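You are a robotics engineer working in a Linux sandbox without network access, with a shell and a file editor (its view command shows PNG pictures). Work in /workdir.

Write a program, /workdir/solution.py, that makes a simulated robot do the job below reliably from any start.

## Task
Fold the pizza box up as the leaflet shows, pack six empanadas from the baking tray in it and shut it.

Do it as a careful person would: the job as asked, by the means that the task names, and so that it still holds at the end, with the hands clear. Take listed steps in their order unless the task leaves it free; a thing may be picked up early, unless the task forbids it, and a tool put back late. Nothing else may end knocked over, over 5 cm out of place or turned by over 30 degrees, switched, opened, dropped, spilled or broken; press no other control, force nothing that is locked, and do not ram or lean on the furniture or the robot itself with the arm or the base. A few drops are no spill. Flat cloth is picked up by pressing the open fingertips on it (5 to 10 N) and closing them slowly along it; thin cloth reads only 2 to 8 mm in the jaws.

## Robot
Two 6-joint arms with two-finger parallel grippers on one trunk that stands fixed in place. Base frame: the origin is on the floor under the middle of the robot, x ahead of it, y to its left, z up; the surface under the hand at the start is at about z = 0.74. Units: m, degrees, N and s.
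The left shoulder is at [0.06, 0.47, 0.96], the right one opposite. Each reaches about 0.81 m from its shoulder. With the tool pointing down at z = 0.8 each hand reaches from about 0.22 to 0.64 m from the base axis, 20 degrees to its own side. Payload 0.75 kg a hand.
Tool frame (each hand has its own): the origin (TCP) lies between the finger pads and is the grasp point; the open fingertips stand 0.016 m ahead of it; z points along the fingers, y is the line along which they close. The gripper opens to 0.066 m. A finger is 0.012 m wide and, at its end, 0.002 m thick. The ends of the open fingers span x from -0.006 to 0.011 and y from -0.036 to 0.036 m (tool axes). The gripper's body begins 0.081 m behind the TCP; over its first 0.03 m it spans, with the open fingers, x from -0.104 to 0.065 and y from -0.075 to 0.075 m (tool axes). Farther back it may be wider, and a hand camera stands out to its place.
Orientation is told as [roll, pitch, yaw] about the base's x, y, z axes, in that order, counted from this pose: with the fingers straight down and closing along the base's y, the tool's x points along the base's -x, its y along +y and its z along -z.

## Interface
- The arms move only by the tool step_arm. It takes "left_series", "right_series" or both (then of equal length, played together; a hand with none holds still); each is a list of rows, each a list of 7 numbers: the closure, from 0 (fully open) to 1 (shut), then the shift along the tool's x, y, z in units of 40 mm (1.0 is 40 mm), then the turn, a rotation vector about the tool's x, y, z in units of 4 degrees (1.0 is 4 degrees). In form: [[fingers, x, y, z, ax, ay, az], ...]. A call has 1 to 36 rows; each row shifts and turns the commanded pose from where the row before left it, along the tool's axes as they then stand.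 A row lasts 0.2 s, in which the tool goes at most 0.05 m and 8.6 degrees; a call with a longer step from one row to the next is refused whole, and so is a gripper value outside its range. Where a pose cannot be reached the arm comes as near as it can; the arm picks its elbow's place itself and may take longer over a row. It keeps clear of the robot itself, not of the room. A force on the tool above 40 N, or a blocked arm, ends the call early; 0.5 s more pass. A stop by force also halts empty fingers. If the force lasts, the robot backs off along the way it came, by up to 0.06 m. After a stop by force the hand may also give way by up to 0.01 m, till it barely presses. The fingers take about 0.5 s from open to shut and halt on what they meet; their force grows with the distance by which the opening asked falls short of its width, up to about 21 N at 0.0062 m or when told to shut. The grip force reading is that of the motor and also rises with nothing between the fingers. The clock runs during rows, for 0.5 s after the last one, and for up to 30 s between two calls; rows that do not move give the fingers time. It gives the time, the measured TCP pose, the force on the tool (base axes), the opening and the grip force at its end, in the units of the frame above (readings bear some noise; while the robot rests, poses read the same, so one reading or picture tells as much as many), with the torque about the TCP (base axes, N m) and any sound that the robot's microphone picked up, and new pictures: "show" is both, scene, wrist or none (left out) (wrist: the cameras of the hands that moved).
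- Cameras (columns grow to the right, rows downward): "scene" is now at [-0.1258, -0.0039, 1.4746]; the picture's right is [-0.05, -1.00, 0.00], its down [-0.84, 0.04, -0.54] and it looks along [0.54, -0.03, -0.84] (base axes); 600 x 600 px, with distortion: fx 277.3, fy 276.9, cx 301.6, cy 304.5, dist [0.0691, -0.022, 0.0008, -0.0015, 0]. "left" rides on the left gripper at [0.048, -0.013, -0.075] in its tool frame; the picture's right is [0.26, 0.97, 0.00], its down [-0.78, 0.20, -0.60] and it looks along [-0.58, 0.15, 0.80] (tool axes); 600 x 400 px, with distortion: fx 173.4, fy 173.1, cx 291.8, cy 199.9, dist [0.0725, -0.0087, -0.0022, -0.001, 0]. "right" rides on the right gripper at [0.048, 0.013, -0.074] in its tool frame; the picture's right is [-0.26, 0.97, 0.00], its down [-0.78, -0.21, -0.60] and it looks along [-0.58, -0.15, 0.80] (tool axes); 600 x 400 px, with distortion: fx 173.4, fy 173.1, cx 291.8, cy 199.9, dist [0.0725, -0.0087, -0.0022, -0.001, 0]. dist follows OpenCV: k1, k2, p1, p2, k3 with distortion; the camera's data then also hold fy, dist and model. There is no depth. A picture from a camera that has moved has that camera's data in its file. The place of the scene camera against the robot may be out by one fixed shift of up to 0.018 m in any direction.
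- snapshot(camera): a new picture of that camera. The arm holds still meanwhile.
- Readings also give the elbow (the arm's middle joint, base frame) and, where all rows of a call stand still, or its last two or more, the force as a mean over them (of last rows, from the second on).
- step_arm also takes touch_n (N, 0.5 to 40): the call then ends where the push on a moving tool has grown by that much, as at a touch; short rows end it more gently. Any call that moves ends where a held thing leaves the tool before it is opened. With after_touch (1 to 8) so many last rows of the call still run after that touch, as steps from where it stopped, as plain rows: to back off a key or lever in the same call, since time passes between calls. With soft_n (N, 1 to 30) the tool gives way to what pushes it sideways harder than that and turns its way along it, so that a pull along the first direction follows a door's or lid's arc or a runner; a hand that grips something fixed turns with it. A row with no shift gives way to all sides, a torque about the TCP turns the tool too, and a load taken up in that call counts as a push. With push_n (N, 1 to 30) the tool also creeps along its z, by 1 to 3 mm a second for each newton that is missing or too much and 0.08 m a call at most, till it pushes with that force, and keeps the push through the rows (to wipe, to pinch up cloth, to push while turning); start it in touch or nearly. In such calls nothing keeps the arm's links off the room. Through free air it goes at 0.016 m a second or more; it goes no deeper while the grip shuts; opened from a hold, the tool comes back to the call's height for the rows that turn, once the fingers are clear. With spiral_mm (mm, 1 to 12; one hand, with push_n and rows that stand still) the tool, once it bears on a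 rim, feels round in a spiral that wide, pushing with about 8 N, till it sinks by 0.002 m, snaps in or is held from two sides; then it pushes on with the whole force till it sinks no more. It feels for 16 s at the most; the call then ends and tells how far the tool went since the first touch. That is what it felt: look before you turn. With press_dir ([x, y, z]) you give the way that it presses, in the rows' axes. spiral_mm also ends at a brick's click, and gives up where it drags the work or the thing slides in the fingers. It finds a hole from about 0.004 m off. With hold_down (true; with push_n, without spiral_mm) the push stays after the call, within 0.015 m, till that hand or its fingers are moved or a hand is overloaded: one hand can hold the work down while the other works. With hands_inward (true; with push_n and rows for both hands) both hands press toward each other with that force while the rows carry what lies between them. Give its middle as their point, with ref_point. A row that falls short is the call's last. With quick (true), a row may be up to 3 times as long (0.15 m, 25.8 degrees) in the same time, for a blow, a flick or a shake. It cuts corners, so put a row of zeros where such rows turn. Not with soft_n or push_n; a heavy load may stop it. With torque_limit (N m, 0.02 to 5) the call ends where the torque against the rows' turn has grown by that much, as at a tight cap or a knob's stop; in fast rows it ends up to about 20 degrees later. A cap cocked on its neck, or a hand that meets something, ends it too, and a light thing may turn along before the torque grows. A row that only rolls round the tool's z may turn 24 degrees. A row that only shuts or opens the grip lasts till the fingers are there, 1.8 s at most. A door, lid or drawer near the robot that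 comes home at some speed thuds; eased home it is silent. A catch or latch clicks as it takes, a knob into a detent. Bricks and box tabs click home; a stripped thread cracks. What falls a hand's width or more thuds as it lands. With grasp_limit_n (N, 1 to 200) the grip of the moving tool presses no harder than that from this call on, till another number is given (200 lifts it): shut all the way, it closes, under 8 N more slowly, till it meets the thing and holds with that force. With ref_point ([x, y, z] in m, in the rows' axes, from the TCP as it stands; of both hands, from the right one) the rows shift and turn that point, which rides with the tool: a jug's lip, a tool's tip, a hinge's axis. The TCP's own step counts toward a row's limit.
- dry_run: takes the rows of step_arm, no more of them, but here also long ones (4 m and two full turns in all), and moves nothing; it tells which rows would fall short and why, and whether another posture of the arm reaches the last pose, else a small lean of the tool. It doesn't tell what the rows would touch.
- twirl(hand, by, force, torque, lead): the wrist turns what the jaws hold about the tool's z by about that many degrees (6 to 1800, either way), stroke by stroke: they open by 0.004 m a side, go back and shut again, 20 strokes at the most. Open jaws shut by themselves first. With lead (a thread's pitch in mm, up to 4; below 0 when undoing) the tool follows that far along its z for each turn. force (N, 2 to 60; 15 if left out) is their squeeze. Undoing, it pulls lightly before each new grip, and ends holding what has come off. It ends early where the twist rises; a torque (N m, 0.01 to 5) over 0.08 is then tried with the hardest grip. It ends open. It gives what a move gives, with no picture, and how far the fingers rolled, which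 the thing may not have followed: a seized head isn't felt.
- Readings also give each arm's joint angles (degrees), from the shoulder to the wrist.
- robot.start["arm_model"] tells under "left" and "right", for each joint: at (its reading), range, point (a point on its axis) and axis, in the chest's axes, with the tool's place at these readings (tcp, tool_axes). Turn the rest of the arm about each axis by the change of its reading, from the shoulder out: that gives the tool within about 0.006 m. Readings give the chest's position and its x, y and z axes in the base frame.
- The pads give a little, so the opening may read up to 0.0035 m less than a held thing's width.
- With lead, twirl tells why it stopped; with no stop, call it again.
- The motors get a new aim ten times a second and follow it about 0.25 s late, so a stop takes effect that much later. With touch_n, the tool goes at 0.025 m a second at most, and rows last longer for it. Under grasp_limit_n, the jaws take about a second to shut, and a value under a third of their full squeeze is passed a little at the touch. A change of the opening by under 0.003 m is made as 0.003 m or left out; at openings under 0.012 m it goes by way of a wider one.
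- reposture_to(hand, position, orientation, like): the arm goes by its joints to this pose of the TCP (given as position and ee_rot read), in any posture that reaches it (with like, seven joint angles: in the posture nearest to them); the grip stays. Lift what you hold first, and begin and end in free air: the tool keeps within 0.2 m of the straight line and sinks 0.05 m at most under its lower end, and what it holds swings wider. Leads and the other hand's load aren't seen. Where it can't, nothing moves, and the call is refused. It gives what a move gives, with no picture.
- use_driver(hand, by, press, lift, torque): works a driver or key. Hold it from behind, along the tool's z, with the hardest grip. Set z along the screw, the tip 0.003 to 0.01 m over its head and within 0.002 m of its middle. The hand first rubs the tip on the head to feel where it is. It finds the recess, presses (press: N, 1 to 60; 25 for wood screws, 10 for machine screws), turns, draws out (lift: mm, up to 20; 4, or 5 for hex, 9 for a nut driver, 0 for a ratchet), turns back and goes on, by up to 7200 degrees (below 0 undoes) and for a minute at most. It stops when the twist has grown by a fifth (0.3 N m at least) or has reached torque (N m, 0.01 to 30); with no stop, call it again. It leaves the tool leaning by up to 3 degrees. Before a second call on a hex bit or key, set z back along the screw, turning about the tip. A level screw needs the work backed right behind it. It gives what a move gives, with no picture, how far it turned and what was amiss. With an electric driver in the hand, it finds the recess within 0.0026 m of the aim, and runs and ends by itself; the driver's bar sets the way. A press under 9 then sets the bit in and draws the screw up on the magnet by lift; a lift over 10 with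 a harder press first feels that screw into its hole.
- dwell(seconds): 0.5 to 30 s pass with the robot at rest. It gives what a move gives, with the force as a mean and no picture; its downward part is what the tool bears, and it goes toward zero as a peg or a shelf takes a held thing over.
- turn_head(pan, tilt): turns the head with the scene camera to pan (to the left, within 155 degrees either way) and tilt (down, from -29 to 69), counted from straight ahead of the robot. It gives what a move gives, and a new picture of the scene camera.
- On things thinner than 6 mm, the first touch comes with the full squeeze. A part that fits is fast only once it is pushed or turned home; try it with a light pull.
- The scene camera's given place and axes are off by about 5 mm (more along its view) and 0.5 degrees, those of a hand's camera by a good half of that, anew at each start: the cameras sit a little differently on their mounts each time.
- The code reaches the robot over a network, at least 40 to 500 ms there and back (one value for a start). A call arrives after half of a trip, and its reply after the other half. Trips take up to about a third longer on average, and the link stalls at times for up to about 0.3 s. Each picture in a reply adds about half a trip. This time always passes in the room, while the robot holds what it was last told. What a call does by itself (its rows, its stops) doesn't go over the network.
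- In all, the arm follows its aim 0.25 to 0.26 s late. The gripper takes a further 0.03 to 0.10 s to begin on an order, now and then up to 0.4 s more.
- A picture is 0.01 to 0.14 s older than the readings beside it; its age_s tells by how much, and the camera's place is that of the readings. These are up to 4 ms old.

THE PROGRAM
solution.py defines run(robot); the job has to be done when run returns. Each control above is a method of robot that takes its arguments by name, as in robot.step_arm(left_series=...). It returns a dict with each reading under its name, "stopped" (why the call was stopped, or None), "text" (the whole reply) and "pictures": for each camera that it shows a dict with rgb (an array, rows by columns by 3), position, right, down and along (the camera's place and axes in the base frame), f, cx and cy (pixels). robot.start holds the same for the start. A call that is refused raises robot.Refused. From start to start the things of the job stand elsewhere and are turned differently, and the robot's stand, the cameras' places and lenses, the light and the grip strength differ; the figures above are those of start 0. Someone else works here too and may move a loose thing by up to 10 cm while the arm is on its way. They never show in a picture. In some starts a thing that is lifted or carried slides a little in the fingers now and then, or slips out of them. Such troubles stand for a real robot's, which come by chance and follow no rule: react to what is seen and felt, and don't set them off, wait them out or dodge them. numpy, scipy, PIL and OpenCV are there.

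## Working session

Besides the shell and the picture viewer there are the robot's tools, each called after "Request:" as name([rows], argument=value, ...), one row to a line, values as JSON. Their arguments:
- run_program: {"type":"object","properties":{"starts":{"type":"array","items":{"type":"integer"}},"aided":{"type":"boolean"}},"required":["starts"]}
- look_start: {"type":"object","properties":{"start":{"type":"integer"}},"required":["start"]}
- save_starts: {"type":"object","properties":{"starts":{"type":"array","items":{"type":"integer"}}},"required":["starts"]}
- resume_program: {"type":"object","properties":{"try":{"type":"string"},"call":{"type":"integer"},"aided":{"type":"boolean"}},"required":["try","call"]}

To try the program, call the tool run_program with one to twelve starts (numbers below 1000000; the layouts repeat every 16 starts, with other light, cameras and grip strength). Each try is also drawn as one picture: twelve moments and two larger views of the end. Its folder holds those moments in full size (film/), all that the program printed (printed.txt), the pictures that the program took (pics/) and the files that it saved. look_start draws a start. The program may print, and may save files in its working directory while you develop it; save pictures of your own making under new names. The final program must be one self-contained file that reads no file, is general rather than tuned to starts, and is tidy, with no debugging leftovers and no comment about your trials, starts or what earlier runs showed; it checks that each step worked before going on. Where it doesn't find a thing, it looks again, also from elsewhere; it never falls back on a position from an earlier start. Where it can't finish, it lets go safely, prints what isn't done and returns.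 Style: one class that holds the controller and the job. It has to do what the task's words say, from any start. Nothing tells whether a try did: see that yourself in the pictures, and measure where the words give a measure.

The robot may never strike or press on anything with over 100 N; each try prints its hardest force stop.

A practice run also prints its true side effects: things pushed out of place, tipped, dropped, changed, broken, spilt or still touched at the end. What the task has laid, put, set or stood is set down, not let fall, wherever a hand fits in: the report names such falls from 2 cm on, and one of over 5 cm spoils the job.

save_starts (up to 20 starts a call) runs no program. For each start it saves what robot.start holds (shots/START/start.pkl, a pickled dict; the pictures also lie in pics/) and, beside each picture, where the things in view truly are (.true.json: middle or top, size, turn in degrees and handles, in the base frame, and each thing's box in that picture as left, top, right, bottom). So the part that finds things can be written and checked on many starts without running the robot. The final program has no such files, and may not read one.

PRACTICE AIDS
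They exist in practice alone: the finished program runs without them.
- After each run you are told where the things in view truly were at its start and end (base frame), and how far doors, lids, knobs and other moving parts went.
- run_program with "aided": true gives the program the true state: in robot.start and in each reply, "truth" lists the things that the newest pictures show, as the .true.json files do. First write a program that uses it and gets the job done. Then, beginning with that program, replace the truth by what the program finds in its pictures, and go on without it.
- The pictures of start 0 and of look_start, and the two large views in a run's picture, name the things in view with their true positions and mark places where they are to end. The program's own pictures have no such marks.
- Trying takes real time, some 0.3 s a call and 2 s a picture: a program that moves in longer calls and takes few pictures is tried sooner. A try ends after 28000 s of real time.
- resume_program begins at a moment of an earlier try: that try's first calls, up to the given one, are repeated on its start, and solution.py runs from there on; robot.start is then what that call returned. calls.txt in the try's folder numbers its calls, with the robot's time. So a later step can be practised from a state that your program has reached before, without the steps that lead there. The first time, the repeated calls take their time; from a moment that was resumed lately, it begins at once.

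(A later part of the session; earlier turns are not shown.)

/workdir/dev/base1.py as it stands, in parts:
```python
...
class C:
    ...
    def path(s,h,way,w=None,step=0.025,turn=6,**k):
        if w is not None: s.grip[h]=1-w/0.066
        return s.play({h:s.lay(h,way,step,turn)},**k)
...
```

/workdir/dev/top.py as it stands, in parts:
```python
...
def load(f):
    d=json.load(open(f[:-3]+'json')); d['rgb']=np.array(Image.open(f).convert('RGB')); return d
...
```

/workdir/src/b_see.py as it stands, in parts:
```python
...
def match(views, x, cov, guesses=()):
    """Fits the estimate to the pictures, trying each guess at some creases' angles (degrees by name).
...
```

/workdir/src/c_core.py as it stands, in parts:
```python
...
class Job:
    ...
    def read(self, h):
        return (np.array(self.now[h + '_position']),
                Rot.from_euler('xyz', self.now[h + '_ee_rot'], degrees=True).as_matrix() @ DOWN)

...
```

Request:
run_program(starts=[160,161,162,163,164,165,166,167,168,169,170,171])

```text
start 160: the program ran to its end; ended at 1622 s after 1147 calls; force stops 1, the hardest at 44 N; side effects: none; picture: runs/100_start160/film.png
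truly, at the start (base frame, m): pizza box middle [0.43, -0.1, 0.741], turned -180.0 degrees; empanada middle [0.49, 0.329, 0.757], turned -161.0 degrees; pizza box inside top [0.43, -0.102, 0.743], turned -180.0 degrees; empanada middle [0.427, 0.233, 0.757], turned 10.0 degrees; empanada middle [0.407, 0.307, 0.757], turned 21.0 degrees; empanada middle [0.51, 0.255, 0.757], turned 18.0 degrees; empanada middle [0.593, 0.277, 0.757], turned -168.0 degrees; empanada middle [0.574, 0.351, 0.757], turned 8.0 degrees; pizza box right front ear middle [0.299, 0.037, 0.741], turned to -0.0 degrees (shut 90.0, open 0.0); pizza box front wall middle [0.43, 0.036, 0.741], turned to -0.0 degrees (shut 90.0, open 0.0); pizza box wall top middle [0.43, 0.064, 0.741], turned to 0.0 degrees (shut 90.0, open 0.0); pizza box right side middle [0.299, -0.1, 0.741], turned to 0.0 degrees (shut 90.0, open 0.0); pizza box inner wall middle [0.43, 0.091, 0.741], turned to 0.0 degrees (shut 90.0, open 0.0); baking tray middle [0.5, 0.292, 0.746], turned -75.0 degrees; pizza box left front ear middle [0.561, 0.037, 0.741], turned to -0.0 degrees (shut 90.0, open 0.0); pizza box left side middle [0.561, -0.1, 0.741], turned to 0.0 degrees (shut 90.0, open 0.0)
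truly, at the end (base frame, m): pizza box middle [0.342, -0.013, 0.741], turned -179.0 degrees; baking tray middle [0.5, 0.293, 0.746], turned -75.0 degrees
truly, parts that move: pizza box right front ear turns from 90 (shut) to 0 (open) degrees: -0 at the start, -68.6 to 162.1 on the way, 89.6 at the end; pizza box front wall turns from 90 (shut) to 0 (open) degrees: -0 at the start, -0.2 to 91.2 on the way, 89.4 at the end; pizza box wall top turns from 90 (shut) to 0 (open) degrees: 0 at the start, -0.3 to 97.8 on the way, 89.1 at the end; pizza box right side turns from 90 (shut) to 0 (open) degrees: 0 at the start, 0 to 158.3 on the way, 89.4 at the end; pizza box inner wall turns from 90 (shut) to 0 (open) degrees: 0 at the start, 0 to 109.2 on the way, 90.1 at the end; pizza box left front ear turns from 90 (shut) to 0 (open) degrees: -0 at the start, -76 to 163.2 on the way, 89.6 at the end; pizza box left side turns from 90 (shut) to 0 (open) degrees: 0 at the start, 0 to 160.2 on the way, 89.9 at the end; pizza box right back ear turns from 90 (shut) to 0 (open) degrees: 0 at the start, -68.6 to 171.4 on the way, 90 at the end
Done at 97 s: find the blank.
Done at 97 s: make room.
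Done at 514 s: fold the side walls up.
Done at 654 s: fold the front ears in.
Done at 726 s: fold the front wall up.
Done at 811 s: lock the inner wall.
Done at 871 s: fold the back ears in.
Done at 1286 s: fold the wings and the flap up.
Done at 1333 s: fold the back wall up.
Done at 1542 s: pack the empanadas.
Done at 1622 s: shut the lid.
Done at 1622 s: put things back.

start 161: the program ran to its end; ended at 1949 s after 1299 calls; force stops 14, the hardest at 47 N; side effects: none; picture: runs/100_start161/film.png
truly, at the start (base frame, m): pizza box middle [0.304, -0.234, 0.741], turned 135.0 degrees; empanada middle [0.584, 0.068, 0.757], turned 51.0 degrees; pizza box inside top [0.303, -0.235, 0.743], turned 135.0 degrees; empanada middle [0.588, 0.183, 0.757], turned -138.0 degrees; empanada middle [0.47, 0.058, 0.757], turned 44.0 degrees; empanada middle [0.643, 0.131, 0.757], turned -127.0 degrees; empanada middle [0.529, 0.121, 0.757], turned -130.0 degrees; empanada middle [0.525, 0.006, 0.757], turned -140.0 degrees; pizza box front wall middle [0.4, -0.137, 0.741], turned to -0.0 degrees (shut 90.0, open 0.0); pizza box right front ear middle [0.308, -0.044, 0.741], turned to -0.0 degrees (shut 90.0, open 0.0); pizza box wall top middle [0.42, -0.117, 0.741], turned to 0.0 degrees (shut 90.0, open 0.0); pizza box inner wall middle [0.439, -0.098, 0.741], turned to 0.0 degrees (shut 90.0, open 0.0); pizza box right side middle [0.211, -0.141, 0.741], turned to 0.0 degrees (shut 90.0, open 0.0); baking tray middle [0.557, 0.095, 0.746], turned 137.0 degrees; pizza box left front ear middle [0.494, -0.229, 0.741], turned to -0.0 degrees (shut 90.0, open 0.0); pizza box left side middle [0.397, -0.326, 0.741], turned to 0.0 degrees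 (shut 90.0, open 0.0)
truly, at the end (base frame, m): pizza box middle [0.359, -0.162, 0.741], turned -179.0 degrees; pizza box inside top [0.359, -0.164, 0.743], turned -179.0 degrees; box leaflet middle [0.563, -0.417, 0.873], turned -129.0 degrees; pizza box back wall middle [0.361, -0.275, 0.766], turned to 87.5 degrees (shut 90.0, open 0.0); pizza box lid middle [0.359, -0.169, 0.788], turned to 93.8 degrees (shut 90.0, open 0.0); pizza box right lid wing middle [0.258, -0.169, 0.769], turned to 93.8 degrees (shut 90.0, open 0.0); pizza box right side middle [0.252, -0.165, 0.766], turned to 89.6 degrees (shut 90.0, open 0.0)
truly, parts that move: pizza box front wall turns from 90 (shut) to 0 (open) degrees: -0 at the start, -0.2 to 91.2 on the way, 89.4 at the end; pizza box right front ear turns from 90 (shut) to 0 (open) degrees: -0 at the start, -32.9 to 167.7 on the way, 89.6 at the end; pizza box wall top turns from 90 (shut) to 0 (open) degrees: 0 at the start, -0.2 to 98.3 on the way, 90.6 at the end; pizza box inner wall turns from 90 (shut) to 0 (open) degrees: 0 at the start, -1.4 to 110.2 on the way, 88.6 at the end; pizza box right side turns from 90 (shut) to 0 (open) degrees: 0 at the start, 0 to 149.9 on the way, 89.6 at the end; pizza box left front ear turns from 90 (shut) to 0 (open) degrees: -0 at the start, -76.9 to 166.1 on the way, 89.6 at the end; pizza box left side turns from 90 (shut) to 0 (open) degrees: 0 at the start, 0 to 160.4 on the way, 89.5 at the end; pizza box back wall turns from 90 (shut) to 0 (open) degrees: -0 at the start, -0.6 to 90.5 on the way, 87.5 at the end
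Done at 96 s: find the blank.
Could not make room: the box does not slide into place.
Done at 369 s: make room.
Done at 732 s: fold the side walls up.
Done at 879 s: fold the front ears in.
Done at 920 s: fold the front wall up.
Done at 1017 s: lock the inner wall.
Done at 1079 s: fold the back ears in.
Done at 1515 s: fold the wings and the flap up.
Done at 1564 s: fold the back wall up.
Done at 1786 s: pack the empanadas.
Done at 1869 s: shut the lid.
Done at 1949 s: put things back.

start 162: the program ran to its end; ended at 2196 s after 1559 calls; force stops 5, the hardest at 40 N; side effects: none; picture: runs/100_start162/film.png
truly, at the start (base frame, m): pizza box middle [0.43, -0.1, 0.741], turned -180.0 degrees; empanada middle [0.496, 0.244, 0.757], turned -11.0 degrees; pizza box inside top [0.43, -0.102, 0.743], turned -180.0 degrees; empanada middle [0.579, 0.223, 0.757], turned 163.0 degrees; empanada middle [0.412, 0.265, 0.757], turned -19.0 degrees; empanada middle [0.514, 0.318, 0.757], turned 170.0 degrees; empanada middle [0.598, 0.297, 0.757], turned -21.0 degrees; empanada middle [0.431, 0.339, 0.757], turned -8.0 degrees; pizza box right front ear middle [0.299, 0.037, 0.741], turned to -0.0 degrees (shut 90.0, open 0.0); pizza box right side middle [0.299, -0.1, 0.741], turned to 0.0 degrees (shut 90.0, open 0.0); pizza box front wall middle [0.43, 0.036, 0.741], turned to -0.0 degrees (shut 90.0, open 0.0); pizza box wall top middle [0.43, 0.064, 0.741], turned to 0.0 degrees (shut 90.0, open 0.0); pizza box inner wall middle [0.43, 0.091, 0.741], turned to 0.0 degrees (shut 90.0, open 0.0); baking tray middle [0.505, 0.281, 0.746], turned -104.0 degrees; pizza box right back ear middle [0.299, -0.236, 0.741], turned to 0.0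 degrees (shut 90.0, open 0.0); pizza box back wall middle [0.43, -0.237, 0.741], turned to -0.0 degrees (shut 90.0, open 0.0)
truly, at the end (base frame, m): baking tray middle [0.505, 0.281, 0.746], turned -104.0 degrees
truly, parts that move: pizza box right front ear turns from 90 (shut) to 0 (open) degrees: -0 at the start, -60.9 to 161.7 on the way, 89.6 at the end; pizza box right side turns from 90 (shut) to 0 (open) degrees: 0 at the start, 0 to 155.8 on the way, 90.3 at the end; pizza box front wall turns from 90 (shut) to 0 (open) degrees: -0 at the start, -0.2 to 90.6 on the way, 89.4 at the end; pizza box wall top turns from 90 (shut) to 0 (open) degrees: 0 at the start, -0.1 to 98.4 on the way, 94 at the end; pizza box inner wall turns from 90 (shut) to 0 (open) degrees: 0 at the start, -1.3 to 109.3 on the way, 85.2 at the end; pizza box right back ear turns from 90 (shut) to 0 (open) degrees: 0 at the start, -60.8 to 171.1 on the way, 91.4 at the end; pizza box back wall turns from 90 (shut) to 0 (open) degrees: -0 at the start, -0.8 to 90.5 on the way, 87.4 at the end; pizza box left front ear turns from 90 (shut) to 0 (open) degrees: -0 at the start, -75.4 to 167.8 on the way, 89.6 at the end
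Done at 103 s: find the blank.
Done at 103 s: make room.
Done at 497 s: fold the side walls up.
Done at 683 s: fold the front ears in.
Done at 725 s: fold the front wall up.
Done at 826 s: lock the inner wall.
Done at 891 s: fold the back ears in.
Done at 1827 s: fold the wings and the flap up.
Done at 1889 s: fold the back wall up.
Done at 2111 s: pack the empanadas.
Done at 2196 s: shut the lid.
Done at 2196 s: put things back.

start 163: the program ran to its end; ended at 1553 s after 996 calls; force stops 3, the hardest at 46 N; side effects: none; picture: runs/100_start163/film.png
truly, at the start (base frame, m): pizza box middle [0.38, -0.05, 0.741], turned -180.0 degrees; empanada middle [0.501, 0.237, 0.757], turned -179.0 degrees; pizza box inside top [0.38, -0.052, 0.743], turned -180.0 degrees; empanada middle [0.416, 0.245, 0.757], turned -1.0 degrees; empanada middle [0.337, 0.328, 0.757], turned -8.0 degrees; empanada middle [0.33, 0.252, 0.757], turned 168.0 degrees; empanada middle [0.422, 0.32, 0.757], turned 178.0 degrees; empanada middle [0.508, 0.313, 0.757], turned 170.0 degrees; pizza box front wall middle [0.38, 0.086, 0.741], turned to -0.0 degrees (shut 90.0, open 0.0); pizza box right side middle [0.249, -0.05, 0.741], turned to 0.0 degrees (shut 90.0, open 0.0); pizza box wall top middle [0.38, 0.114, 0.741], turned to 0.0 degrees (shut 90.0, open 0.0); pizza box right front ear middle [0.249, 0.087, 0.741], turned to -0.0 degrees (shut 90.0, open 0.0); baking tray middle [0.419, 0.282, 0.746], turned 85.0 degrees; pizza box inner wall middle [0.38, 0.141, 0.741], turned to 0.0 degrees (shut 90.0, open 0.0); pizza box left side middle [0.511, -0.05, 0.741], turned to 0.0 degrees (shut 90.0, open 0.0); pizza box back wall middle [0.38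, -0.187, 0.741], turned to -0.0 degrees (shut 90.0, open 0.0)
truly, at the end (base frame, m): baking tray middle [0.419, 0.281, 0.746], turned 85.0 degrees
truly, parts that move: pizza box front wall turns from 90 (shut) to 0 (open) degrees: -0 at the start, -0.2 to 91.3 on the way, 89.4 at the end; pizza box right side turns from 90 (shut) to 0 (open) degrees: 0 at the start, 0 to 149.5 on the way, 90.4 at the end; pizza box wall top turns from 90 (shut) to 0 (open) degrees: 0 at the start, -0.1 to 97.8 on the way, 88.5 at the end; pizza box right front ear turns from 90 (shut) to 0 (open) degrees: -0 at the start, -33.5 to 164 on the way, 89.6 at the end; pizza box inner wall turns from 90 (shut) to 0 (open) degrees: 0 at the start, 0 to 109.4 on the way, 90.7 at the end; pizza box left side turns from 90 (shut) to 0 (open) degrees: 0 at the start, 0 to 160.1 on the way, 89.6 at the end; pizza box back wall turns from 90 (shut) to 0 (open) degrees: -0 at the start, -1 to 90.6 on the way, 87.4 at the end; pizza box left front ear turns from 90 (shut) to 0 (open) degrees: -0 at the start, -75.2 to 167.2 on the way, 89.6 at the end
Done at 101 s: find the blank.
Done at 101 s: make room.
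Done at 438 s: fold the side walls up.
Done at 634 s: fold the front ears in.
Done at 677 s: fold the front wall up.
Done at 773 s: lock the inner wall.
Done at 839 s: fold the back ears in.
Done at 1163 s: fold the wings and the flap up.
Done at 1231 s: fold the back wall up.
Done at 1464 s: pack the empanadas.
Done at 1553 s: shut the lid.
Done at 1553 s: put things back.

start 164: the program ran to its end; ended at 1896 s after 1454 calls; force stops 6, the hardest at 40 N; side effects: none; picture: runs/100_start164/film.png
truly, at the start (base frame, m): pizza box middle [0.43, -0.1, 0.741], turned -180.0 degrees; empanada middle [0.49, 0.261, 0.757], turned -78.0 degrees; pizza box inside top [0.43, -0.102, 0.743], turned -180.0 degrees; empanada middle [0.391, 0.318, 0.757], turned -68.0 degrees; empanada middle [0.434, 0.424, 0.757], turned -65.0 degrees; empanada middle [0.418, 0.236, 0.757], turned 106.0 degrees; empanada middle [0.462, 0.342, 0.757], turned 113.0 degrees; empanada middle [0.363, 0.399, 0.757], turned -76.0 degrees; pizza box right front ear middle [0.299, 0.037, 0.741], turned to -0.0 degrees (shut 90.0, open 0.0); pizza box right side middle [0.299, -0.1, 0.741], turned to 0.0 degrees (shut 90.0, open 0.0); baking tray middle [0.426, 0.33, 0.746], turned -161.0 degrees; pizza box front wall middle [0.43, 0.036, 0.741], turned to -0.0 degrees (shut 90.0, open 0.0); pizza box wall top middle [0.43, 0.064, 0.741], turned to 0.0 degrees (shut 90.0, open 0.0); pizza box inner wall middle [0.43, 0.091, 0.741], turned to 0.0 degrees (shut 90.0, open 0.0); pizza box right back ear middle [0.299, -0.236, 0.741], turned to 0.0 degrees (shut 90.0, open 0.0); pizza box back wall middle [0.43, -0.237, 0.741], turned to -0.0 degrees (shut 90.0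, open 0.0)
truly, at the end (base frame, m): pizza box middle [0.343, -0.022, 0.741], turned -179.0 degrees; baking tray middle [0.425, 0.33, 0.746], turned -161.0 degrees
truly, parts that move: pizza box right front ear turns from 90 (shut) to 0 (open) degrees: -0 at the start, -68.9 to 164.1 on the way, 89.6 at the end; pizza box right side turns from 90 (shut) to 0 (open) degrees: 0 at the start, 0 to 157.9 on the way, 90.1 at the end; pizza box front wall turns from 90 (shut) to 0 (open) degrees: -0 at the start, -0.2 to 90.7 on the way, 89.4 at the end; pizza box wall top turns from 90 (shut) to 0 (open) degrees: 0 at the start, 0 to 98.2 on the way, 90.5 at the end; pizza box inner wall turns from 90 (shut) to 0 (open) degrees: 0 at the start, -0.2 to 109.2 on the way, 88.7 at the end; pizza box right back ear turns from 90 (shut) to 0 (open) degrees: 0 at the start, -68.8 to 171.7 on the way, 90.1 at the end; pizza box back wall turns from 90 (shut) to 0 (open) degrees: -0 at the start, -0.8 to 90.5 on the way, 87.5 at the end; pizza box lid flap turns from 90 (shut) to 0 (open) degrees: 0 at the start, 0 to 110.1 on the way, 86.3 at the end
Done at 94 s: find the blank.
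Done at 94 s: make room.
Done at 420 s: fold the side walls up.
Done at 578 s: fold the front ears in.
Done at 617 s: fold the front wall up.
Done at 702 s: lock the inner wall.
Done at 760 s: fold the back ears in.
Done at 1491 s: fold the wings and the flap up.
Done at 1537 s: fold the back wall up.
Done at 1817 s: pack the empanadas.
Done at 1896 s: shut the lid.
Done at 1896 s: put things back.

start 165: the program ran to its end; ended at 1559 s after 1239 calls; force stops 4, the hardest at 41 N; side effects: none; picture: runs/100_start165/film.png
truly, at the start (base frame, m): pizza box middle [0.43, -0.1, 0.741], turned -180.0 degrees; empanada middle [0.523, 0.365, 0.757], turned -126.0 degrees; pizza box inside top [0.43, -0.102, 0.743], turned -180.0 degrees; empanada middle [0.408, 0.237, 0.757], turned -139.0 degrees; empanada middle [0.466, 0.416, 0.757], turned -137.0 degrees; empanada middle [0.351, 0.287, 0.757], turned 45.0 degrees; empanada middle [0.465, 0.301, 0.757], turned 52.0 degrees; empanada middle [0.409, 0.351, 0.757], turned -129.0 degrees; pizza box right front ear middle [0.299, 0.037, 0.741], turned to -0.0 degrees (shut 90.0, open 0.0); pizza box right side middle [0.299, -0.1, 0.741], turned to 0.0 degrees (shut 90.0, open 0.0); pizza box front wall middle [0.43, 0.036, 0.741], turned to -0.0 degrees (shut 90.0, open 0.0); pizza box wall top middle [0.43, 0.064, 0.741], turned to 0.0 degrees (shut 90.0, open 0.0); pizza box inner wall middle [0.43, 0.091, 0.741], turned to 0.0 degrees (shut 90.0, open 0.0); baking tray middle [0.437, 0.326, 0.746], turned 138.0 degrees; pizza box right back ear middle [0.299, -0.236, 0.741], turned to 0.0 degrees (shut 90.0, open 0.0); pizza box left front ear middle [0.561, 0.037, 0.741],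 turned to -0.0 degrees (shut 90.0, open 0.0)
truly, at the end (base frame, m): baking tray middle [0.441, 0.323, 0.746], turned 138.0 degrees
truly, parts that move: pizza box right front ear turns from 90 (shut) to 0 (open) degrees: -0 at the start, -51.9 to 163.2 on the way, 89.6 at the end; pizza box right side turns from 90 (shut) to 0 (open) degrees: 0 at the start, 0 to 152.5 on the way, 89.3 at the end; pizza box front wall turns from 90 (shut) to 0 (open) degrees: -0 at the start, -0.2 to 91.2 on the way, 89.4 at the end; pizza box wall top turns from 90 (shut) to 0 (open) degrees: 0 at the start, -0.1 to 98.1 on the way, 90.4 at the end; pizza box inner wall turns from 90 (shut) to 0 (open) degrees: 0 at the start, 0 to 109.1 on the way, 88.8 at the end; pizza box right back ear turns from 90 (shut) to 0 (open) degrees: 0 at the start, -52.4 to 172 on the way, 90 at the end; pizza box left front ear turns from 90 (shut) to 0 (open) degrees: -0 at the start, -72.6 to 170 on the way, 89.6 at the end; pizza box lid flap turns from 90 (shut) to 0 (open) degrees: 0 at the start, 0 to 110.2 on the way, 86.5 at the end
Done at 90 s: find the blank.
Done at 90 s: make room.
Done at 476 s: fold the side walls up.
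Done at 603 s: fold the front ears in.
Done at 640 s: fold the front wall up.
Done at 724 s: lock the inner wall.
Done at 778 s: fold the back ears in.
Done at 1231 s: fold the wings and the flap up.
Done at 1283 s: fold the back wall up.
Done at 1485 s: pack the empanadas.
Done at 1559 s: shut the lid.
Done at 1559 s: put things back.

start 166: the program ran to its end; ended at 1515 s after 1107 calls; force stops 4, the hardest at 40 N; side effects: none; picture: runs/100_start166/film.png
truly, at the start (base frame, m): pizza box middle [0.43, -0.1, 0.741], turned -180.0 degrees; empanada middle [0.372, 0.327, 0.757], turned -13.0 degrees; pizza box inside top [0.43, -0.102, 0.743], turned -180.0 degrees; empanada middle [0.453, 0.299, 0.757], turned 165.0 degrees; empanada middle [0.51, 0.199, 0.757], turned 158.0 degrees; empanada middle [0.535, 0.271, 0.757], turned -26.0 degrees; empanada middle [0.347, 0.255, 0.757], turned -24.0 degrees; empanada middle [0.429, 0.227, 0.757], turned -16.0 degrees; pizza box right side middle [0.299, -0.1, 0.741], turned to 0.0 degrees (shut 90.0, open 0.0); pizza box right front ear middle [0.299, 0.037, 0.741], turned to -0.0 degrees (shut 90.0, open 0.0); pizza box front wall middle [0.43, 0.036, 0.741], turned to -0.0 degrees (shut 90.0, open 0.0); pizza box wall top middle [0.43, 0.064, 0.741], turned to 0.0 degrees (shut 90.0, open 0.0); pizza box inner wall middle [0.43, 0.091, 0.741], turned to 0.0 degrees (shut 90.0, open 0.0); baking tray middle [0.441, 0.263, 0.746], turned -109.0 degrees; pizza box right back ear middle [0.299, -0.236, 0.741], turned to 0.0 degrees (shut 90.0, open 0.0); pizza box back wall middle [0.43, -0.237, 0.741], turned to -0.0 degrees (shut 90.0, open 0.0)
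truly, at the end (base frame, m): pizza box middle [0.353, -0.008, 0.741], turned 176.0 degrees; baking tray middle [0.441, 0.263, 0.746], turned -109.0 degrees
truly, parts that move: pizza box right side turns from 90 (shut) to 0 (open) degrees: 0 at the start, 0 to 152.4 on the way, 89.7 at the end; pizza box right front ear turns from 90 (shut) to 0 (open) degrees: -0 at the start, -49.2 to 162.9 on the way, 89.6 at the end; pizza box front wall turns from 90 (shut) to 0 (open) degrees: -0 at the start, -0.2 to 91.3 on the way, 89.4 at the end; pizza box wall top turns from 90 (shut) to 0 (open) degrees: 0 at the start, 0 to 97.8 on the way, 89.7 at the end; pizza box inner wall turns from 90 (shut) to 0 (open) degrees: 0 at the start, 0 to 109.5 on the way, 89.4 at the end; pizza box right back ear turns from 90 (shut) to 0 (open) degrees: 0 at the start, -49.2 to 170.5 on the way, 90.1 at the end; pizza box back wall turns from 90 (shut) to 0 (open) degrees: -0 at the start, -0.2 to 90.5 on the way, 87.2 at the end; pizza box left side turns from 90 (shut) to 0 (open) degrees: 0 at the start, 0 to 159.8 on the way, 89.2 at the end
Done at 96 s: find the blank.
Done at 96 s: make room.
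Done at 476 s: fold the side walls up.
Done at 624 s: fold the front ears in.
Done at 663 s: fold the front wall up.
Done at 755 s: lock the inner wall.
Done at 816 s: fold the back ears in.
Done at 1169 s: fold the wings and the flap up.
Done at 1227 s: fold the back wall up.
Done at 1429 s: pack the empanadas.
Done at 1515 s: shut the lid.
Done at 1515 s: put things back.

start 167: the program ran to its end; ended at 2039 s after 1502 calls; force stops 6, the hardest at 44 N; side effects: none; picture: runs/100_start167/film.png
truly, at the start (base frame, m): pizza box middle [0.38, -0.15, 0.741], turned -180.0 degrees; empanada middle [0.4, 0.216, 0.757], turned -8.0 degrees; pizza box inside top [0.38, -0.152, 0.743], turned -180.0 degrees; empanada middle [0.485, 0.199, 0.757], turned 174.0 degrees; empanada middle [0.5, 0.273, 0.757], turned 163.0 degrees; empanada middle [0.316, 0.233, 0.757], turned 161.0 degrees; empanada middle [0.331, 0.307, 0.757], turned -15.0 degrees; empanada middle [0.416, 0.29, 0.757], turned 171.0 degrees; baking tray middle [0.408, 0.253, 0.746], turned 78.0 degrees; pizza box right front ear middle [0.249, -0.013, 0.741], turned to -0.0 degrees (shut 90.0, open 0.0); pizza box front wall middle [0.38, -0.014, 0.741], turned to -0.0 degrees (shut 90.0, open 0.0); pizza box wall top middle [0.38, 0.014, 0.741], turned to 0.0 degrees (shut 90.0, open 0.0); pizza box inner wall middle [0.38, 0.041, 0.741], turned to 0.0 degrees (shut 90.0, open 0.0); pizza box right side middle [0.249, -0.15, 0.741], turned to 0.0 degrees (shut 90.0, open 0.0); pizza box left front ear middle [0.511, -0.013, 0.741], turned to -0.0 degrees (shut 90.0, open 0.0); pizza box left side middle [0.511, -0.15, 0.741], turned to 0.0 degrees (shut 90.0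, open 0.0)
truly, at the end (base frame, m): pizza box middle [0.352, -0.003, 0.741], turned 177.0 degrees; baking tray middle [0.408, 0.253, 0.746], turned 78.0 degrees
truly, parts that move: pizza box right front ear turns from 90 (shut) to 0 (open) degrees: -0 at the start, -43.3 to 159 on the way, 89.6 at the end; pizza box front wall turns from 90 (shut) to 0 (open) degrees: -0 at the start, -0.2 to 91.1 on the way, 89.4 at the end; pizza box wall top turns from 90 (shut) to 0 (open) degrees: 0 at the start, 0 to 98.1 on the way, 91.1 at the end; pizza box inner wall turns from 90 (shut) to 0 (open) degrees: 0 at the start, -0.1 to 109.6 on the way, 88.1 at the end; pizza box right side turns from 90 (shut) to 0 (open) degrees: 0 at the start, 0 to 152.3 on the way, 89.5 at the end; pizza box left front ear turns from 90 (shut) to 0 (open) degrees: -0 at the start, -76.2 to 164.4 on the way, 89.6 at the end; pizza box left side turns from 90 (shut) to 0 (open) degrees: 0 at the start, 0 to 160.3 on the way, 89.8 at the end; pizza box lid flap turns from 90 (shut) to 0 (open) degrees: 0 at the start, 0 to 114.1 on the way, 86.7 at the end
Done at 98 s: find the blank.
Done at 98 s: make room.
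Done at 676 s: fold the side walls up.
Done at 802 s: fold the front ears in.
Done at 842 s: fold the front wall up.
Done at 933 s: lock the inner wall.
Done at 995 s: fold the back ears in.
Done at 1691 s: fold the wings and the flap up.
Done at 1751 s: fold the back wall up.
Done at 1958 s: pack the empanadas.
Done at 2039 s: shut the lid.
Done at 2039 s: put things back.

start 168: the program ran to its end; ended at 1449 s after 1089 calls; force stops 8, the hardest at 46 N; side effects: none; picture: runs/100_start168/film.png
truly, at the start (base frame, m): pizza box middle [0.43, -0.1, 0.741], turned -180.0 degrees; empanada middle [0.516, 0.297, 0.757], turned 172.0 degrees; pizza box inside top [0.43, -0.102, 0.743], turned -180.0 degrees; empanada middle [0.5, 0.223, 0.757], turned -9.0 degrees; empanada middle [0.432, 0.315, 0.757], turned -6.0 degrees; empanada middle [0.6, 0.279, 0.757], turned -19.0 degrees; empanada middle [0.416, 0.241, 0.757], turned -17.0 degrees; empanada middle [0.584, 0.205, 0.757], turned 165.0 degrees; pizza box right side middle [0.299, -0.1, 0.741], turned to 0.0 degrees (shut 90.0, open 0.0); pizza box right front ear middle [0.299, 0.037, 0.741], turned to -0.0 degrees (shut 90.0, open 0.0); pizza box front wall middle [0.43, 0.036, 0.741], turned to -0.0 degrees (shut 90.0, open 0.0); pizza box wall top middle [0.43, 0.064, 0.741], turned to 0.0 degrees (shut 90.0, open 0.0); pizza box inner wall middle [0.43, 0.091, 0.741], turned to 0.0 degrees (shut 90.0, open 0.0); pizza box right back ear middle [0.299, -0.236, 0.741], turned to 0.0 degrees (shut 90.0, open 0.0); pizza box back wall middle [0.43, -0.237, 0.741], turned to -0.0 degrees (shut 90.0, open 0.0); baking tray middle [0.508, 0.26, 0.746], turned -102.0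 degrees
truly, at the end (base frame, m): pizza box middle [0.366, -0.001, 0.741], turned -180.0 degrees; baking tray middle [0.508, 0.259, 0.746], turned -102.0 degrees
truly, parts that move: pizza box right side turns from 90 (shut) to 0 (open) degrees: 0 at the start, 0 to 149.8 on the way, 89.4 at the end; pizza box right front ear turns from 90 (shut) to 0 (open) degrees: -0 at the start, -33.1 to 169 on the way, 89.6 at the end; pizza box front wall turns from 90 (shut) to 0 (open) degrees: -0 at the start, -0.2 to 91.2 on the way, 89.4 at the end; pizza box wall top turns from 90 (shut) to 0 (open) degrees: 0 at the start, 0 to 98.1 on the way, 90.9 at the end; pizza box inner wall turns from 90 (shut) to 0 (open) degrees: 0 at the start, 0 to 109.7 on the way, 88.3 at the end; pizza box right back ear turns from 90 (shut) to 0 (open) degrees: 0 at the start, -33.8 to 169.7 on the way, 90 at the end; pizza box back wall turns from 90 (shut) to 0 (open) degrees: -0 at the start, -1.2 to 90.5 on the way, 87.5 at the end; pizza box left side turns from 90 (shut) to 0 (open) degrees: 0 at the start, 0 to 162.1 on the way, 89.5 at the end
Done at 94 s: find the blank.
Done at 94 s: make room.
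Done at 400 s: fold the side walls up.
Done at 535 s: fold the front ears in.
Done at 574 s: fold the front wall up.
Done at 660 s: lock the inner wall.
Done at 716 s: fold the back ears in.
Done at 1124 s: fold the wings and the flap up.
Done at 1170 s: fold the back wall up.
Done at 1371 s: pack the empanadas.
Done at 1449 s: shut the lid.
Done at 1449 s: put things back.

start 169: the program ran to its end; ended at 2018 s after 1150 calls; force stops 5, the hardest at 40 N; side effects: none; picture: runs/100_start169/film.png
truly, at the start (base frame, m): pizza box middle [0.43, -0.1, 0.741], turned -180.0 degrees; empanada middle [0.462, 0.309, 0.757], turned 105.0 degrees; pizza box inside top [0.43, -0.102, 0.743], turned -180.0 degrees; empanada middle [0.444, 0.393, 0.757], turned -81.0 degrees; empanada middle [0.388, 0.293, 0.757], turned -74.0 degrees; empanada middle [0.406, 0.209, 0.757], turned 108.0 degrees; empanada middle [0.48, 0.225, 0.757], turned 97.0 degrees; empanada middle [0.37, 0.377, 0.757], turned 95.0 degrees; pizza box right front ear middle [0.299, 0.037, 0.741], turned to -0.0 degrees (shut 90.0, open 0.0); pizza box right side middle [0.299, -0.1, 0.741], turned to 0.0 degrees (shut 90.0, open 0.0); baking tray middle [0.425, 0.301, 0.746], turned 12.0 degrees; pizza box front wall middle [0.43, 0.036, 0.741], turned to -0.0 degrees (shut 90.0, open 0.0); pizza box wall top middle [0.43, 0.064, 0.741], turned to 0.0 degrees (shut 90.0, open 0.0); pizza box inner wall middle [0.43, 0.091, 0.741], turned to 0.0 degrees (shut 90.0, open 0.0); pizza box right back ear middle [0.299, -0.236, 0.741], turned to 0.0 degrees (shut 90.0, open 0.0); pizza box back wall middle [0.43, -0.237, 0.741], turned to -0.0 degrees (shut 90.0, open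 0.0)
truly, at the end (base frame, m): pizza box middle [0.351, -0.005, 0.741], turned 177.0 degrees; baking tray middle [0.425, 0.301, 0.746], turned 12.0 degrees
truly, parts that move: pizza box right front ear turns from 90 (shut) to 0 (open) degrees: -0 at the start, -29.6 to 162.3 on the way, 89.6 at the end; pizza box right side turns from 90 (shut) to 0 (open) degrees: 0 at the start, 0 to 148.9 on the way, 89.2 at the end; pizza box front wall turns from 90 (shut) to 0 (open) degrees: -0 at the start, -0.2 to 91.2 on the way, 89.4 at the end; pizza box wall top turns from 90 (shut) to 0 (open) degrees: 0 at the start, -0.1 to 97.4 on the way, 90.3 at the end; pizza box inner wall turns from 90 (shut) to 0 (open) degrees: 0 at the start, -0.1 to 109.4 on the way, 88.9 at the end; pizza box right back ear turns from 90 (shut) to 0 (open) degrees: 0 at the start, -30 to 170 on the way, 91.4 at the end; pizza box back wall turns from 90 (shut) to 0 (open) degrees: -0 at the start, -0.4 to 90.6 on the way, 87.3 at the end; pizza box lid flap turns from 90 (shut) to 0 (open) degrees: 0 at the start, 0 to 113.9 on the way, 88.5 at the end
Done at 118 s: find the blank.
Done at 118 s: make room.
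Done at 668 s: fold the side walls up.
Done at 847 s: fold the front ears in.
Done at 897 s: fold the front wall up.
Done at 1014 s: lock the inner wall.
Done at 1088 s: fold the back ears in.
Done at 1572 s: fold the wings and the flap up.
Done at 1648 s: fold the back wall up.
Done at 1914 s: pack the empanadas.
Done at 2018 s: shut the lid.
Done at 2018 s: put things back.

start 170: the program ran to its end; ended at 1929 s after 1360 calls; force stops 9, the hardest at 47 N; side effects: none; picture: runs/100_start170/film.png
truly, at the start (base frame, m): pizza box middle [0.38, -0.15, 0.741], turned -180.0 degrees; empanada middle [0.288, 0.28, 0.757], turned -1.0 degrees; pizza box inside top [0.38, -0.152, 0.743], turned -180.0 degrees; empanada middle [0.374, 0.282, 0.757], turned -175.0 degrees; empanada middle [0.376, 0.206, 0.757], turned 6.0 degrees; empanada middle [0.46, 0.284, 0.757], turned 177.0 degrees; empanada middle [0.462, 0.208, 0.757], turned -172.0 degrees; empanada middle [0.29, 0.204, 0.757], turned 175.0 degrees; pizza box right front ear middle [0.249, -0.013, 0.741], turned to -0.0 degrees (shut 90.0, open 0.0); pizza box front wall middle [0.38, -0.014, 0.741], turned to -0.0 degrees (shut 90.0, open 0.0); pizza box wall top middle [0.38, 0.014, 0.741], turned to 0.0 degrees (shut 90.0, open 0.0); pizza box inner wall middle [0.38, 0.041, 0.741], turned to 0.0 degrees (shut 90.0, open 0.0); pizza box right side middle [0.249, -0.15, 0.741], turned to 0.0 degrees (shut 90.0, open 0.0); pizza box left front ear middle [0.511, -0.013, 0.741], turned to -0.0 degrees (shut 90.0, open 0.0); baking tray middle [0.375, 0.244, 0.746], turned 92.0 degrees; pizza box left side middle [0.511, -0.15, 0.741], turned to 0.0 degrees (shut 90.0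, open 0.0)
truly, at the end (base frame, m): baking tray middle [0.375, 0.244, 0.746], turned 92.0 degrees
truly, parts that move: pizza box right front ear turns from 90 (shut) to 0 (open) degrees: -0 at the start, -31.5 to 163.1 on the way, 89.6 at the end; pizza box front wall turns from 90 (shut) to 0 (open) degrees: -0 at the start, -0.2 to 91.3 on the way, 89.4 at the end; pizza box wall top turns from 90 (shut) to 0 (open) degrees: 0 at the start, 0 to 97.6 on the way, 90.3 at the end; pizza box inner wall turns from 90 (shut) to 0 (open) degrees: 0 at the start, 0 to 110 on the way, 88.9 at the end; pizza box right side turns from 90 (shut) to 0 (open) degrees: 0 at the start, 0 to 149.5 on the way, 89.2 at the end; pizza box left front ear turns from 90 (shut) to 0 (open) degrees: -0 at the start, -78.8 to 164.5 on the way, 89.6 at the end; pizza box left side turns from 90 (shut) to 0 (open) degrees: 0 at the start, 0 to 162.1 on the way, 89.2 at the end; pizza box right back ear turns from 90 (shut) to 0 (open) degrees: 0 at the start, -32 to 168.7 on the way, 90 at the end
Done at 99 s: find the blank.
Done at 99 s: make room.
Done at 423 s: fold the side walls up.
Done at 573 s: fold the front ears in.
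Done at 615 s: fold the front wall up.
Done at 704 s: lock the inner wall.
Done at 766 s: fold the back ears in.
Done at 1480 s: fold the wings and the flap up.
Done at 1544 s: fold the back wall up.
Done at 1844 s: pack the empanadas.
Done at 1929 s: shut the lid.
Done at 1929 s: put things back.

start 171: the program ran to its end; ended at 2345 s after 1358 calls; force stops 8, the hardest at 45 N; side effects: none; picture: runs/100_start171/film.png
truly, at the start (base frame, m): pizza box middle [0.43, -0.1, 0.741], turned -180.0 degrees; empanada middle [0.498, 0.297, 0.757], turned 52.0 degrees; pizza box inside top [0.43, -0.102, 0.743], turned -180.0 degrees; empanada middle [0.554, 0.363, 0.757], turned -134.0 degrees; empanada middle [0.384, 0.282, 0.757], turned 55.0 degrees; empanada middle [0.442, 0.232, 0.757], turned 44.0 degrees; empanada middle [0.496, 0.412, 0.757], turned 42.0 degrees; empanada middle [0.44, 0.347, 0.757], turned -127.0 degrees; pizza box right front ear middle [0.299, 0.037, 0.741], turned to -0.0 degrees (shut 90.0, open 0.0); pizza box right side middle [0.299, -0.1, 0.741], turned to 0.0 degrees (shut 90.0, open 0.0); baking tray middle [0.469, 0.322, 0.746], turned -41.0 degrees; pizza box front wall middle [0.43, 0.036, 0.741], turned to -0.0 degrees (shut 90.0, open 0.0); pizza box wall top middle [0.43, 0.064, 0.741], turned to 0.0 degrees (shut 90.0, open 0.0); pizza box inner wall middle [0.43, 0.091, 0.741], turned to 0.0 degrees (shut 90.0, open 0.0); pizza box right back ear middle [0.299, -0.236, 0.741], turned to 0.0 degrees (shut 90.0, open 0.0); pizza box left front ear middle [0.561, 0.037, 0.741], turned to -0.0 degrees (shut 90.0, open 0.0)
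truly, at the end (base frame, m): baking tray middle [0.469, 0.322, 0.746], turned -41.0 degrees
truly, parts that move: pizza box right front ear turns from 90 (shut) to 0 (open) degrees: -0 at the start, -25.2 to 164.9 on the way, 89.6 at the end; pizza box right side turns from 90 (shut) to 0 (open) degrees: 0 at the start, 0 to 147.2 on the way, 89.4 at the end; pizza box front wall turns from 90 (shut) to 0 (open) degrees: -0 at the start, -0.2 to 91.3 on the way, 89.4 at the end; pizza box wall top turns from 90 (shut) to 0 (open) degrees: 0 at the start, -0.1 to 97.9 on the way, 91.4 at the end; pizza box inner wall turns from 90 (shut) to 0 (open) degrees: 0 at the start, 0 to 109.2 on the way, 87.8 at the end; pizza box right back ear turns from 90 (shut) to 0 (open) degrees: 0 at the start, -25.4 to 171 on the way, 91 at the end; pizza box left front ear turns from 90 (shut) to 0 (open) degrees: -0 at the start, -74.6 to 169.4 on the way, 89.6 at the end; pizza box lid flap turns from 90 (shut) to 0 (open) degrees: 0 at the start, 0 to 113.9 on the way, 86.4 at the end
Done at 118 s: find the blank.
Done at 118 s: make room.
Done at 554 s: fold the side walls up.
Done at 774 s: fold the front ears in.
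Done at 822 s: fold the front wall up.
Done at 933 s: lock the inner wall.
Done at 1008 s: fold the back ears in.
Done at 1860 s: fold the wings and the flap up.
Done at 1972 s: fold the back wall up.
Done at 2249 s: pack the empanadas.
Done at 2344 s: shut the lid.
Done at 2344 s: put things back.
```

```bash
cd /workdir && mkdir -p bak_100 && cp -r src bak_100/ && cp solution.py bak_100/solution_final.py && ls runs/100_start160 runs/100_start160/film; ls runs/100_start160/pics | tail -20; python3 -c "
from PIL import Image; print(Image.open('runs/100_start160/film.png').size)"
```

```text
runs/100_start160:
calls.txt
film
film.png
pics
printed.txt
solution.py

runs/100_start160/film:
00_0s.png
01_327s.png
02_687s.png
03_875s.png
04_1104s.png
05_1260s.png
06_1375s.png
07_1443s.png
08_1474s.png
09_1508s.png
10_1547s.png
11_1622s.png
949_scene.json
949_scene.png
950_right.json
950_right.png
969_scene.json
969_scene.png
970_right.json
970_right.png
976_scene.json
976_scene.png
977_left.json
977_left.png
983_scene.json
983_scene.png
984_right.json
984_right.png
996_scene.json
996_scene.png
997_right.json
997_right.png
(1280, 1000)
```

View /workdir/runs/100_start161/film.png

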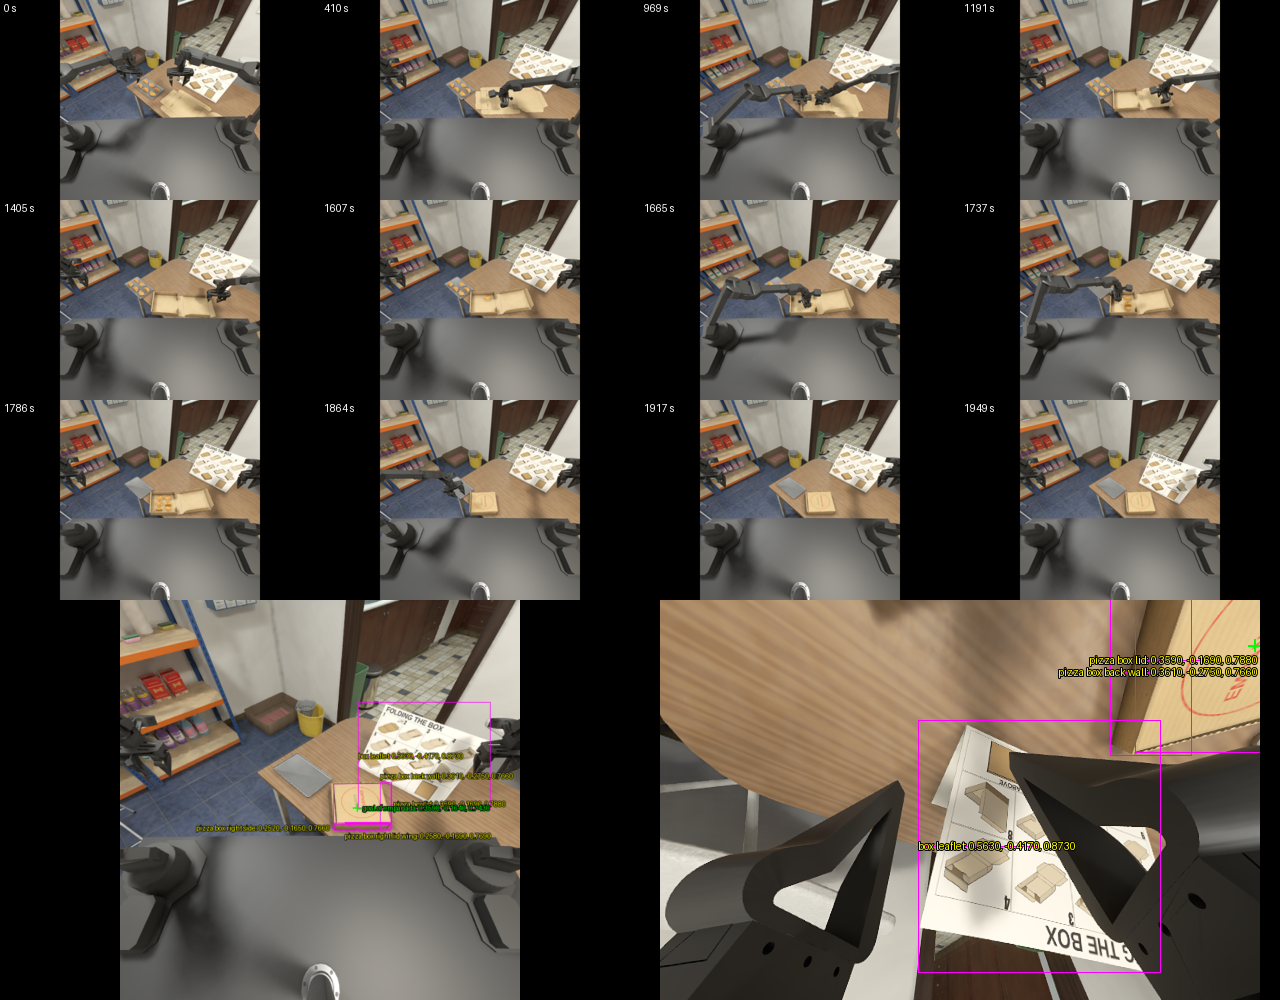

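```bash
cd /workdir && head -5 runs/100_start160/calls.txt | cut -c1-200; cat runs/100_start160/pics/996_scene.json | head -c 600; cat > dev/verify.py <<'P'
import sys,glob,re,json,os
import numpy as np
from PIL import Image,ImageDraw
run=sys.argv[1]; dirs=sorted(glob.glob(f'runs/{run}_start*'))
rows=[]
for d in dirs:
    t={m[2]:float(m[1]) for m in re.finditer(r'Done at (\d+) s: ([^.]*)',open(d+'/printed.txt').read())}
    calls={int(l.split()[0].rstrip(':.')):float(l.split()[1]) for l in open(d+'/calls.txt') if re.match(r'\s*\d',l)}
    pics=sorted((int(os.path.basename(f).split('_')[0]),f) for f in glob.glob(d+'/pics/*.png'))
    def last(cam,T): return [f for n,f in pics if cam in os.path.basename(f) and calls.get(n,0)<=T+0.6][-1]
    def crop(f,c=(0.36,-0.03,0.76),r=75):
        j=json.load(open(f[:-3]+'json')); v=np.array(c)-j['position']; z=v@j['along']
        u,w=j['f']*(v@j['right'])/z+j['cx'],j['f']*(v@j['down'])/z+j['cy']
        return Image.open(f).crop((u-r*1.3,w-r*0.75,u+r*1.3,w+r*0.6)).resize((400,208),Image.LANCZOS)
    im=Image.new('RGB',(1112,208))
    im.paste(crop(last('scene',t.get('pack the empanadas',1e9))),(0,0))
    im.paste(crop(last('scene',t.get('shut the lid',1e9))),(400,0))
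    im.paste(Image.open(last('left',t.get('shut the lid',1e9))).resize((312,208)),(800,0))
    ImageDraw.Draw(im).text((3,3),d[-3:],fill='yellow'); rows.append(im)
for k in range(0,len(rows),6):
    M=Image.new('RGB',(1112,208*6))
    for i,r in enumerate(rows[k:k+6]): M.paste(r,(0,208*i))
    M.save(f'v{k//6}.png')
P
python3 dev/verify.py 100
```

```text
1 0.8 s reposture_to
2 2.7 s step_arm
3 3.7 s reposture_to
4 7.8 s step_arm
5 9.0 s turn_head
{"position": [-0.1224, -0.0001, 1.4781], "right": [-0.0012, -1.0, 0.0], "down": [-0.8183, 0.001, -0.5748], "along": [0.5748, -0.0007, -0.8183], "f": 237.3, "cx": 301.6, "cy": 304.5, "fy": 236.9, "dist": [0.0691, -0.022, 0.0008, -0.0015, 0], "model": "radial", "age_s": 0.029}
```

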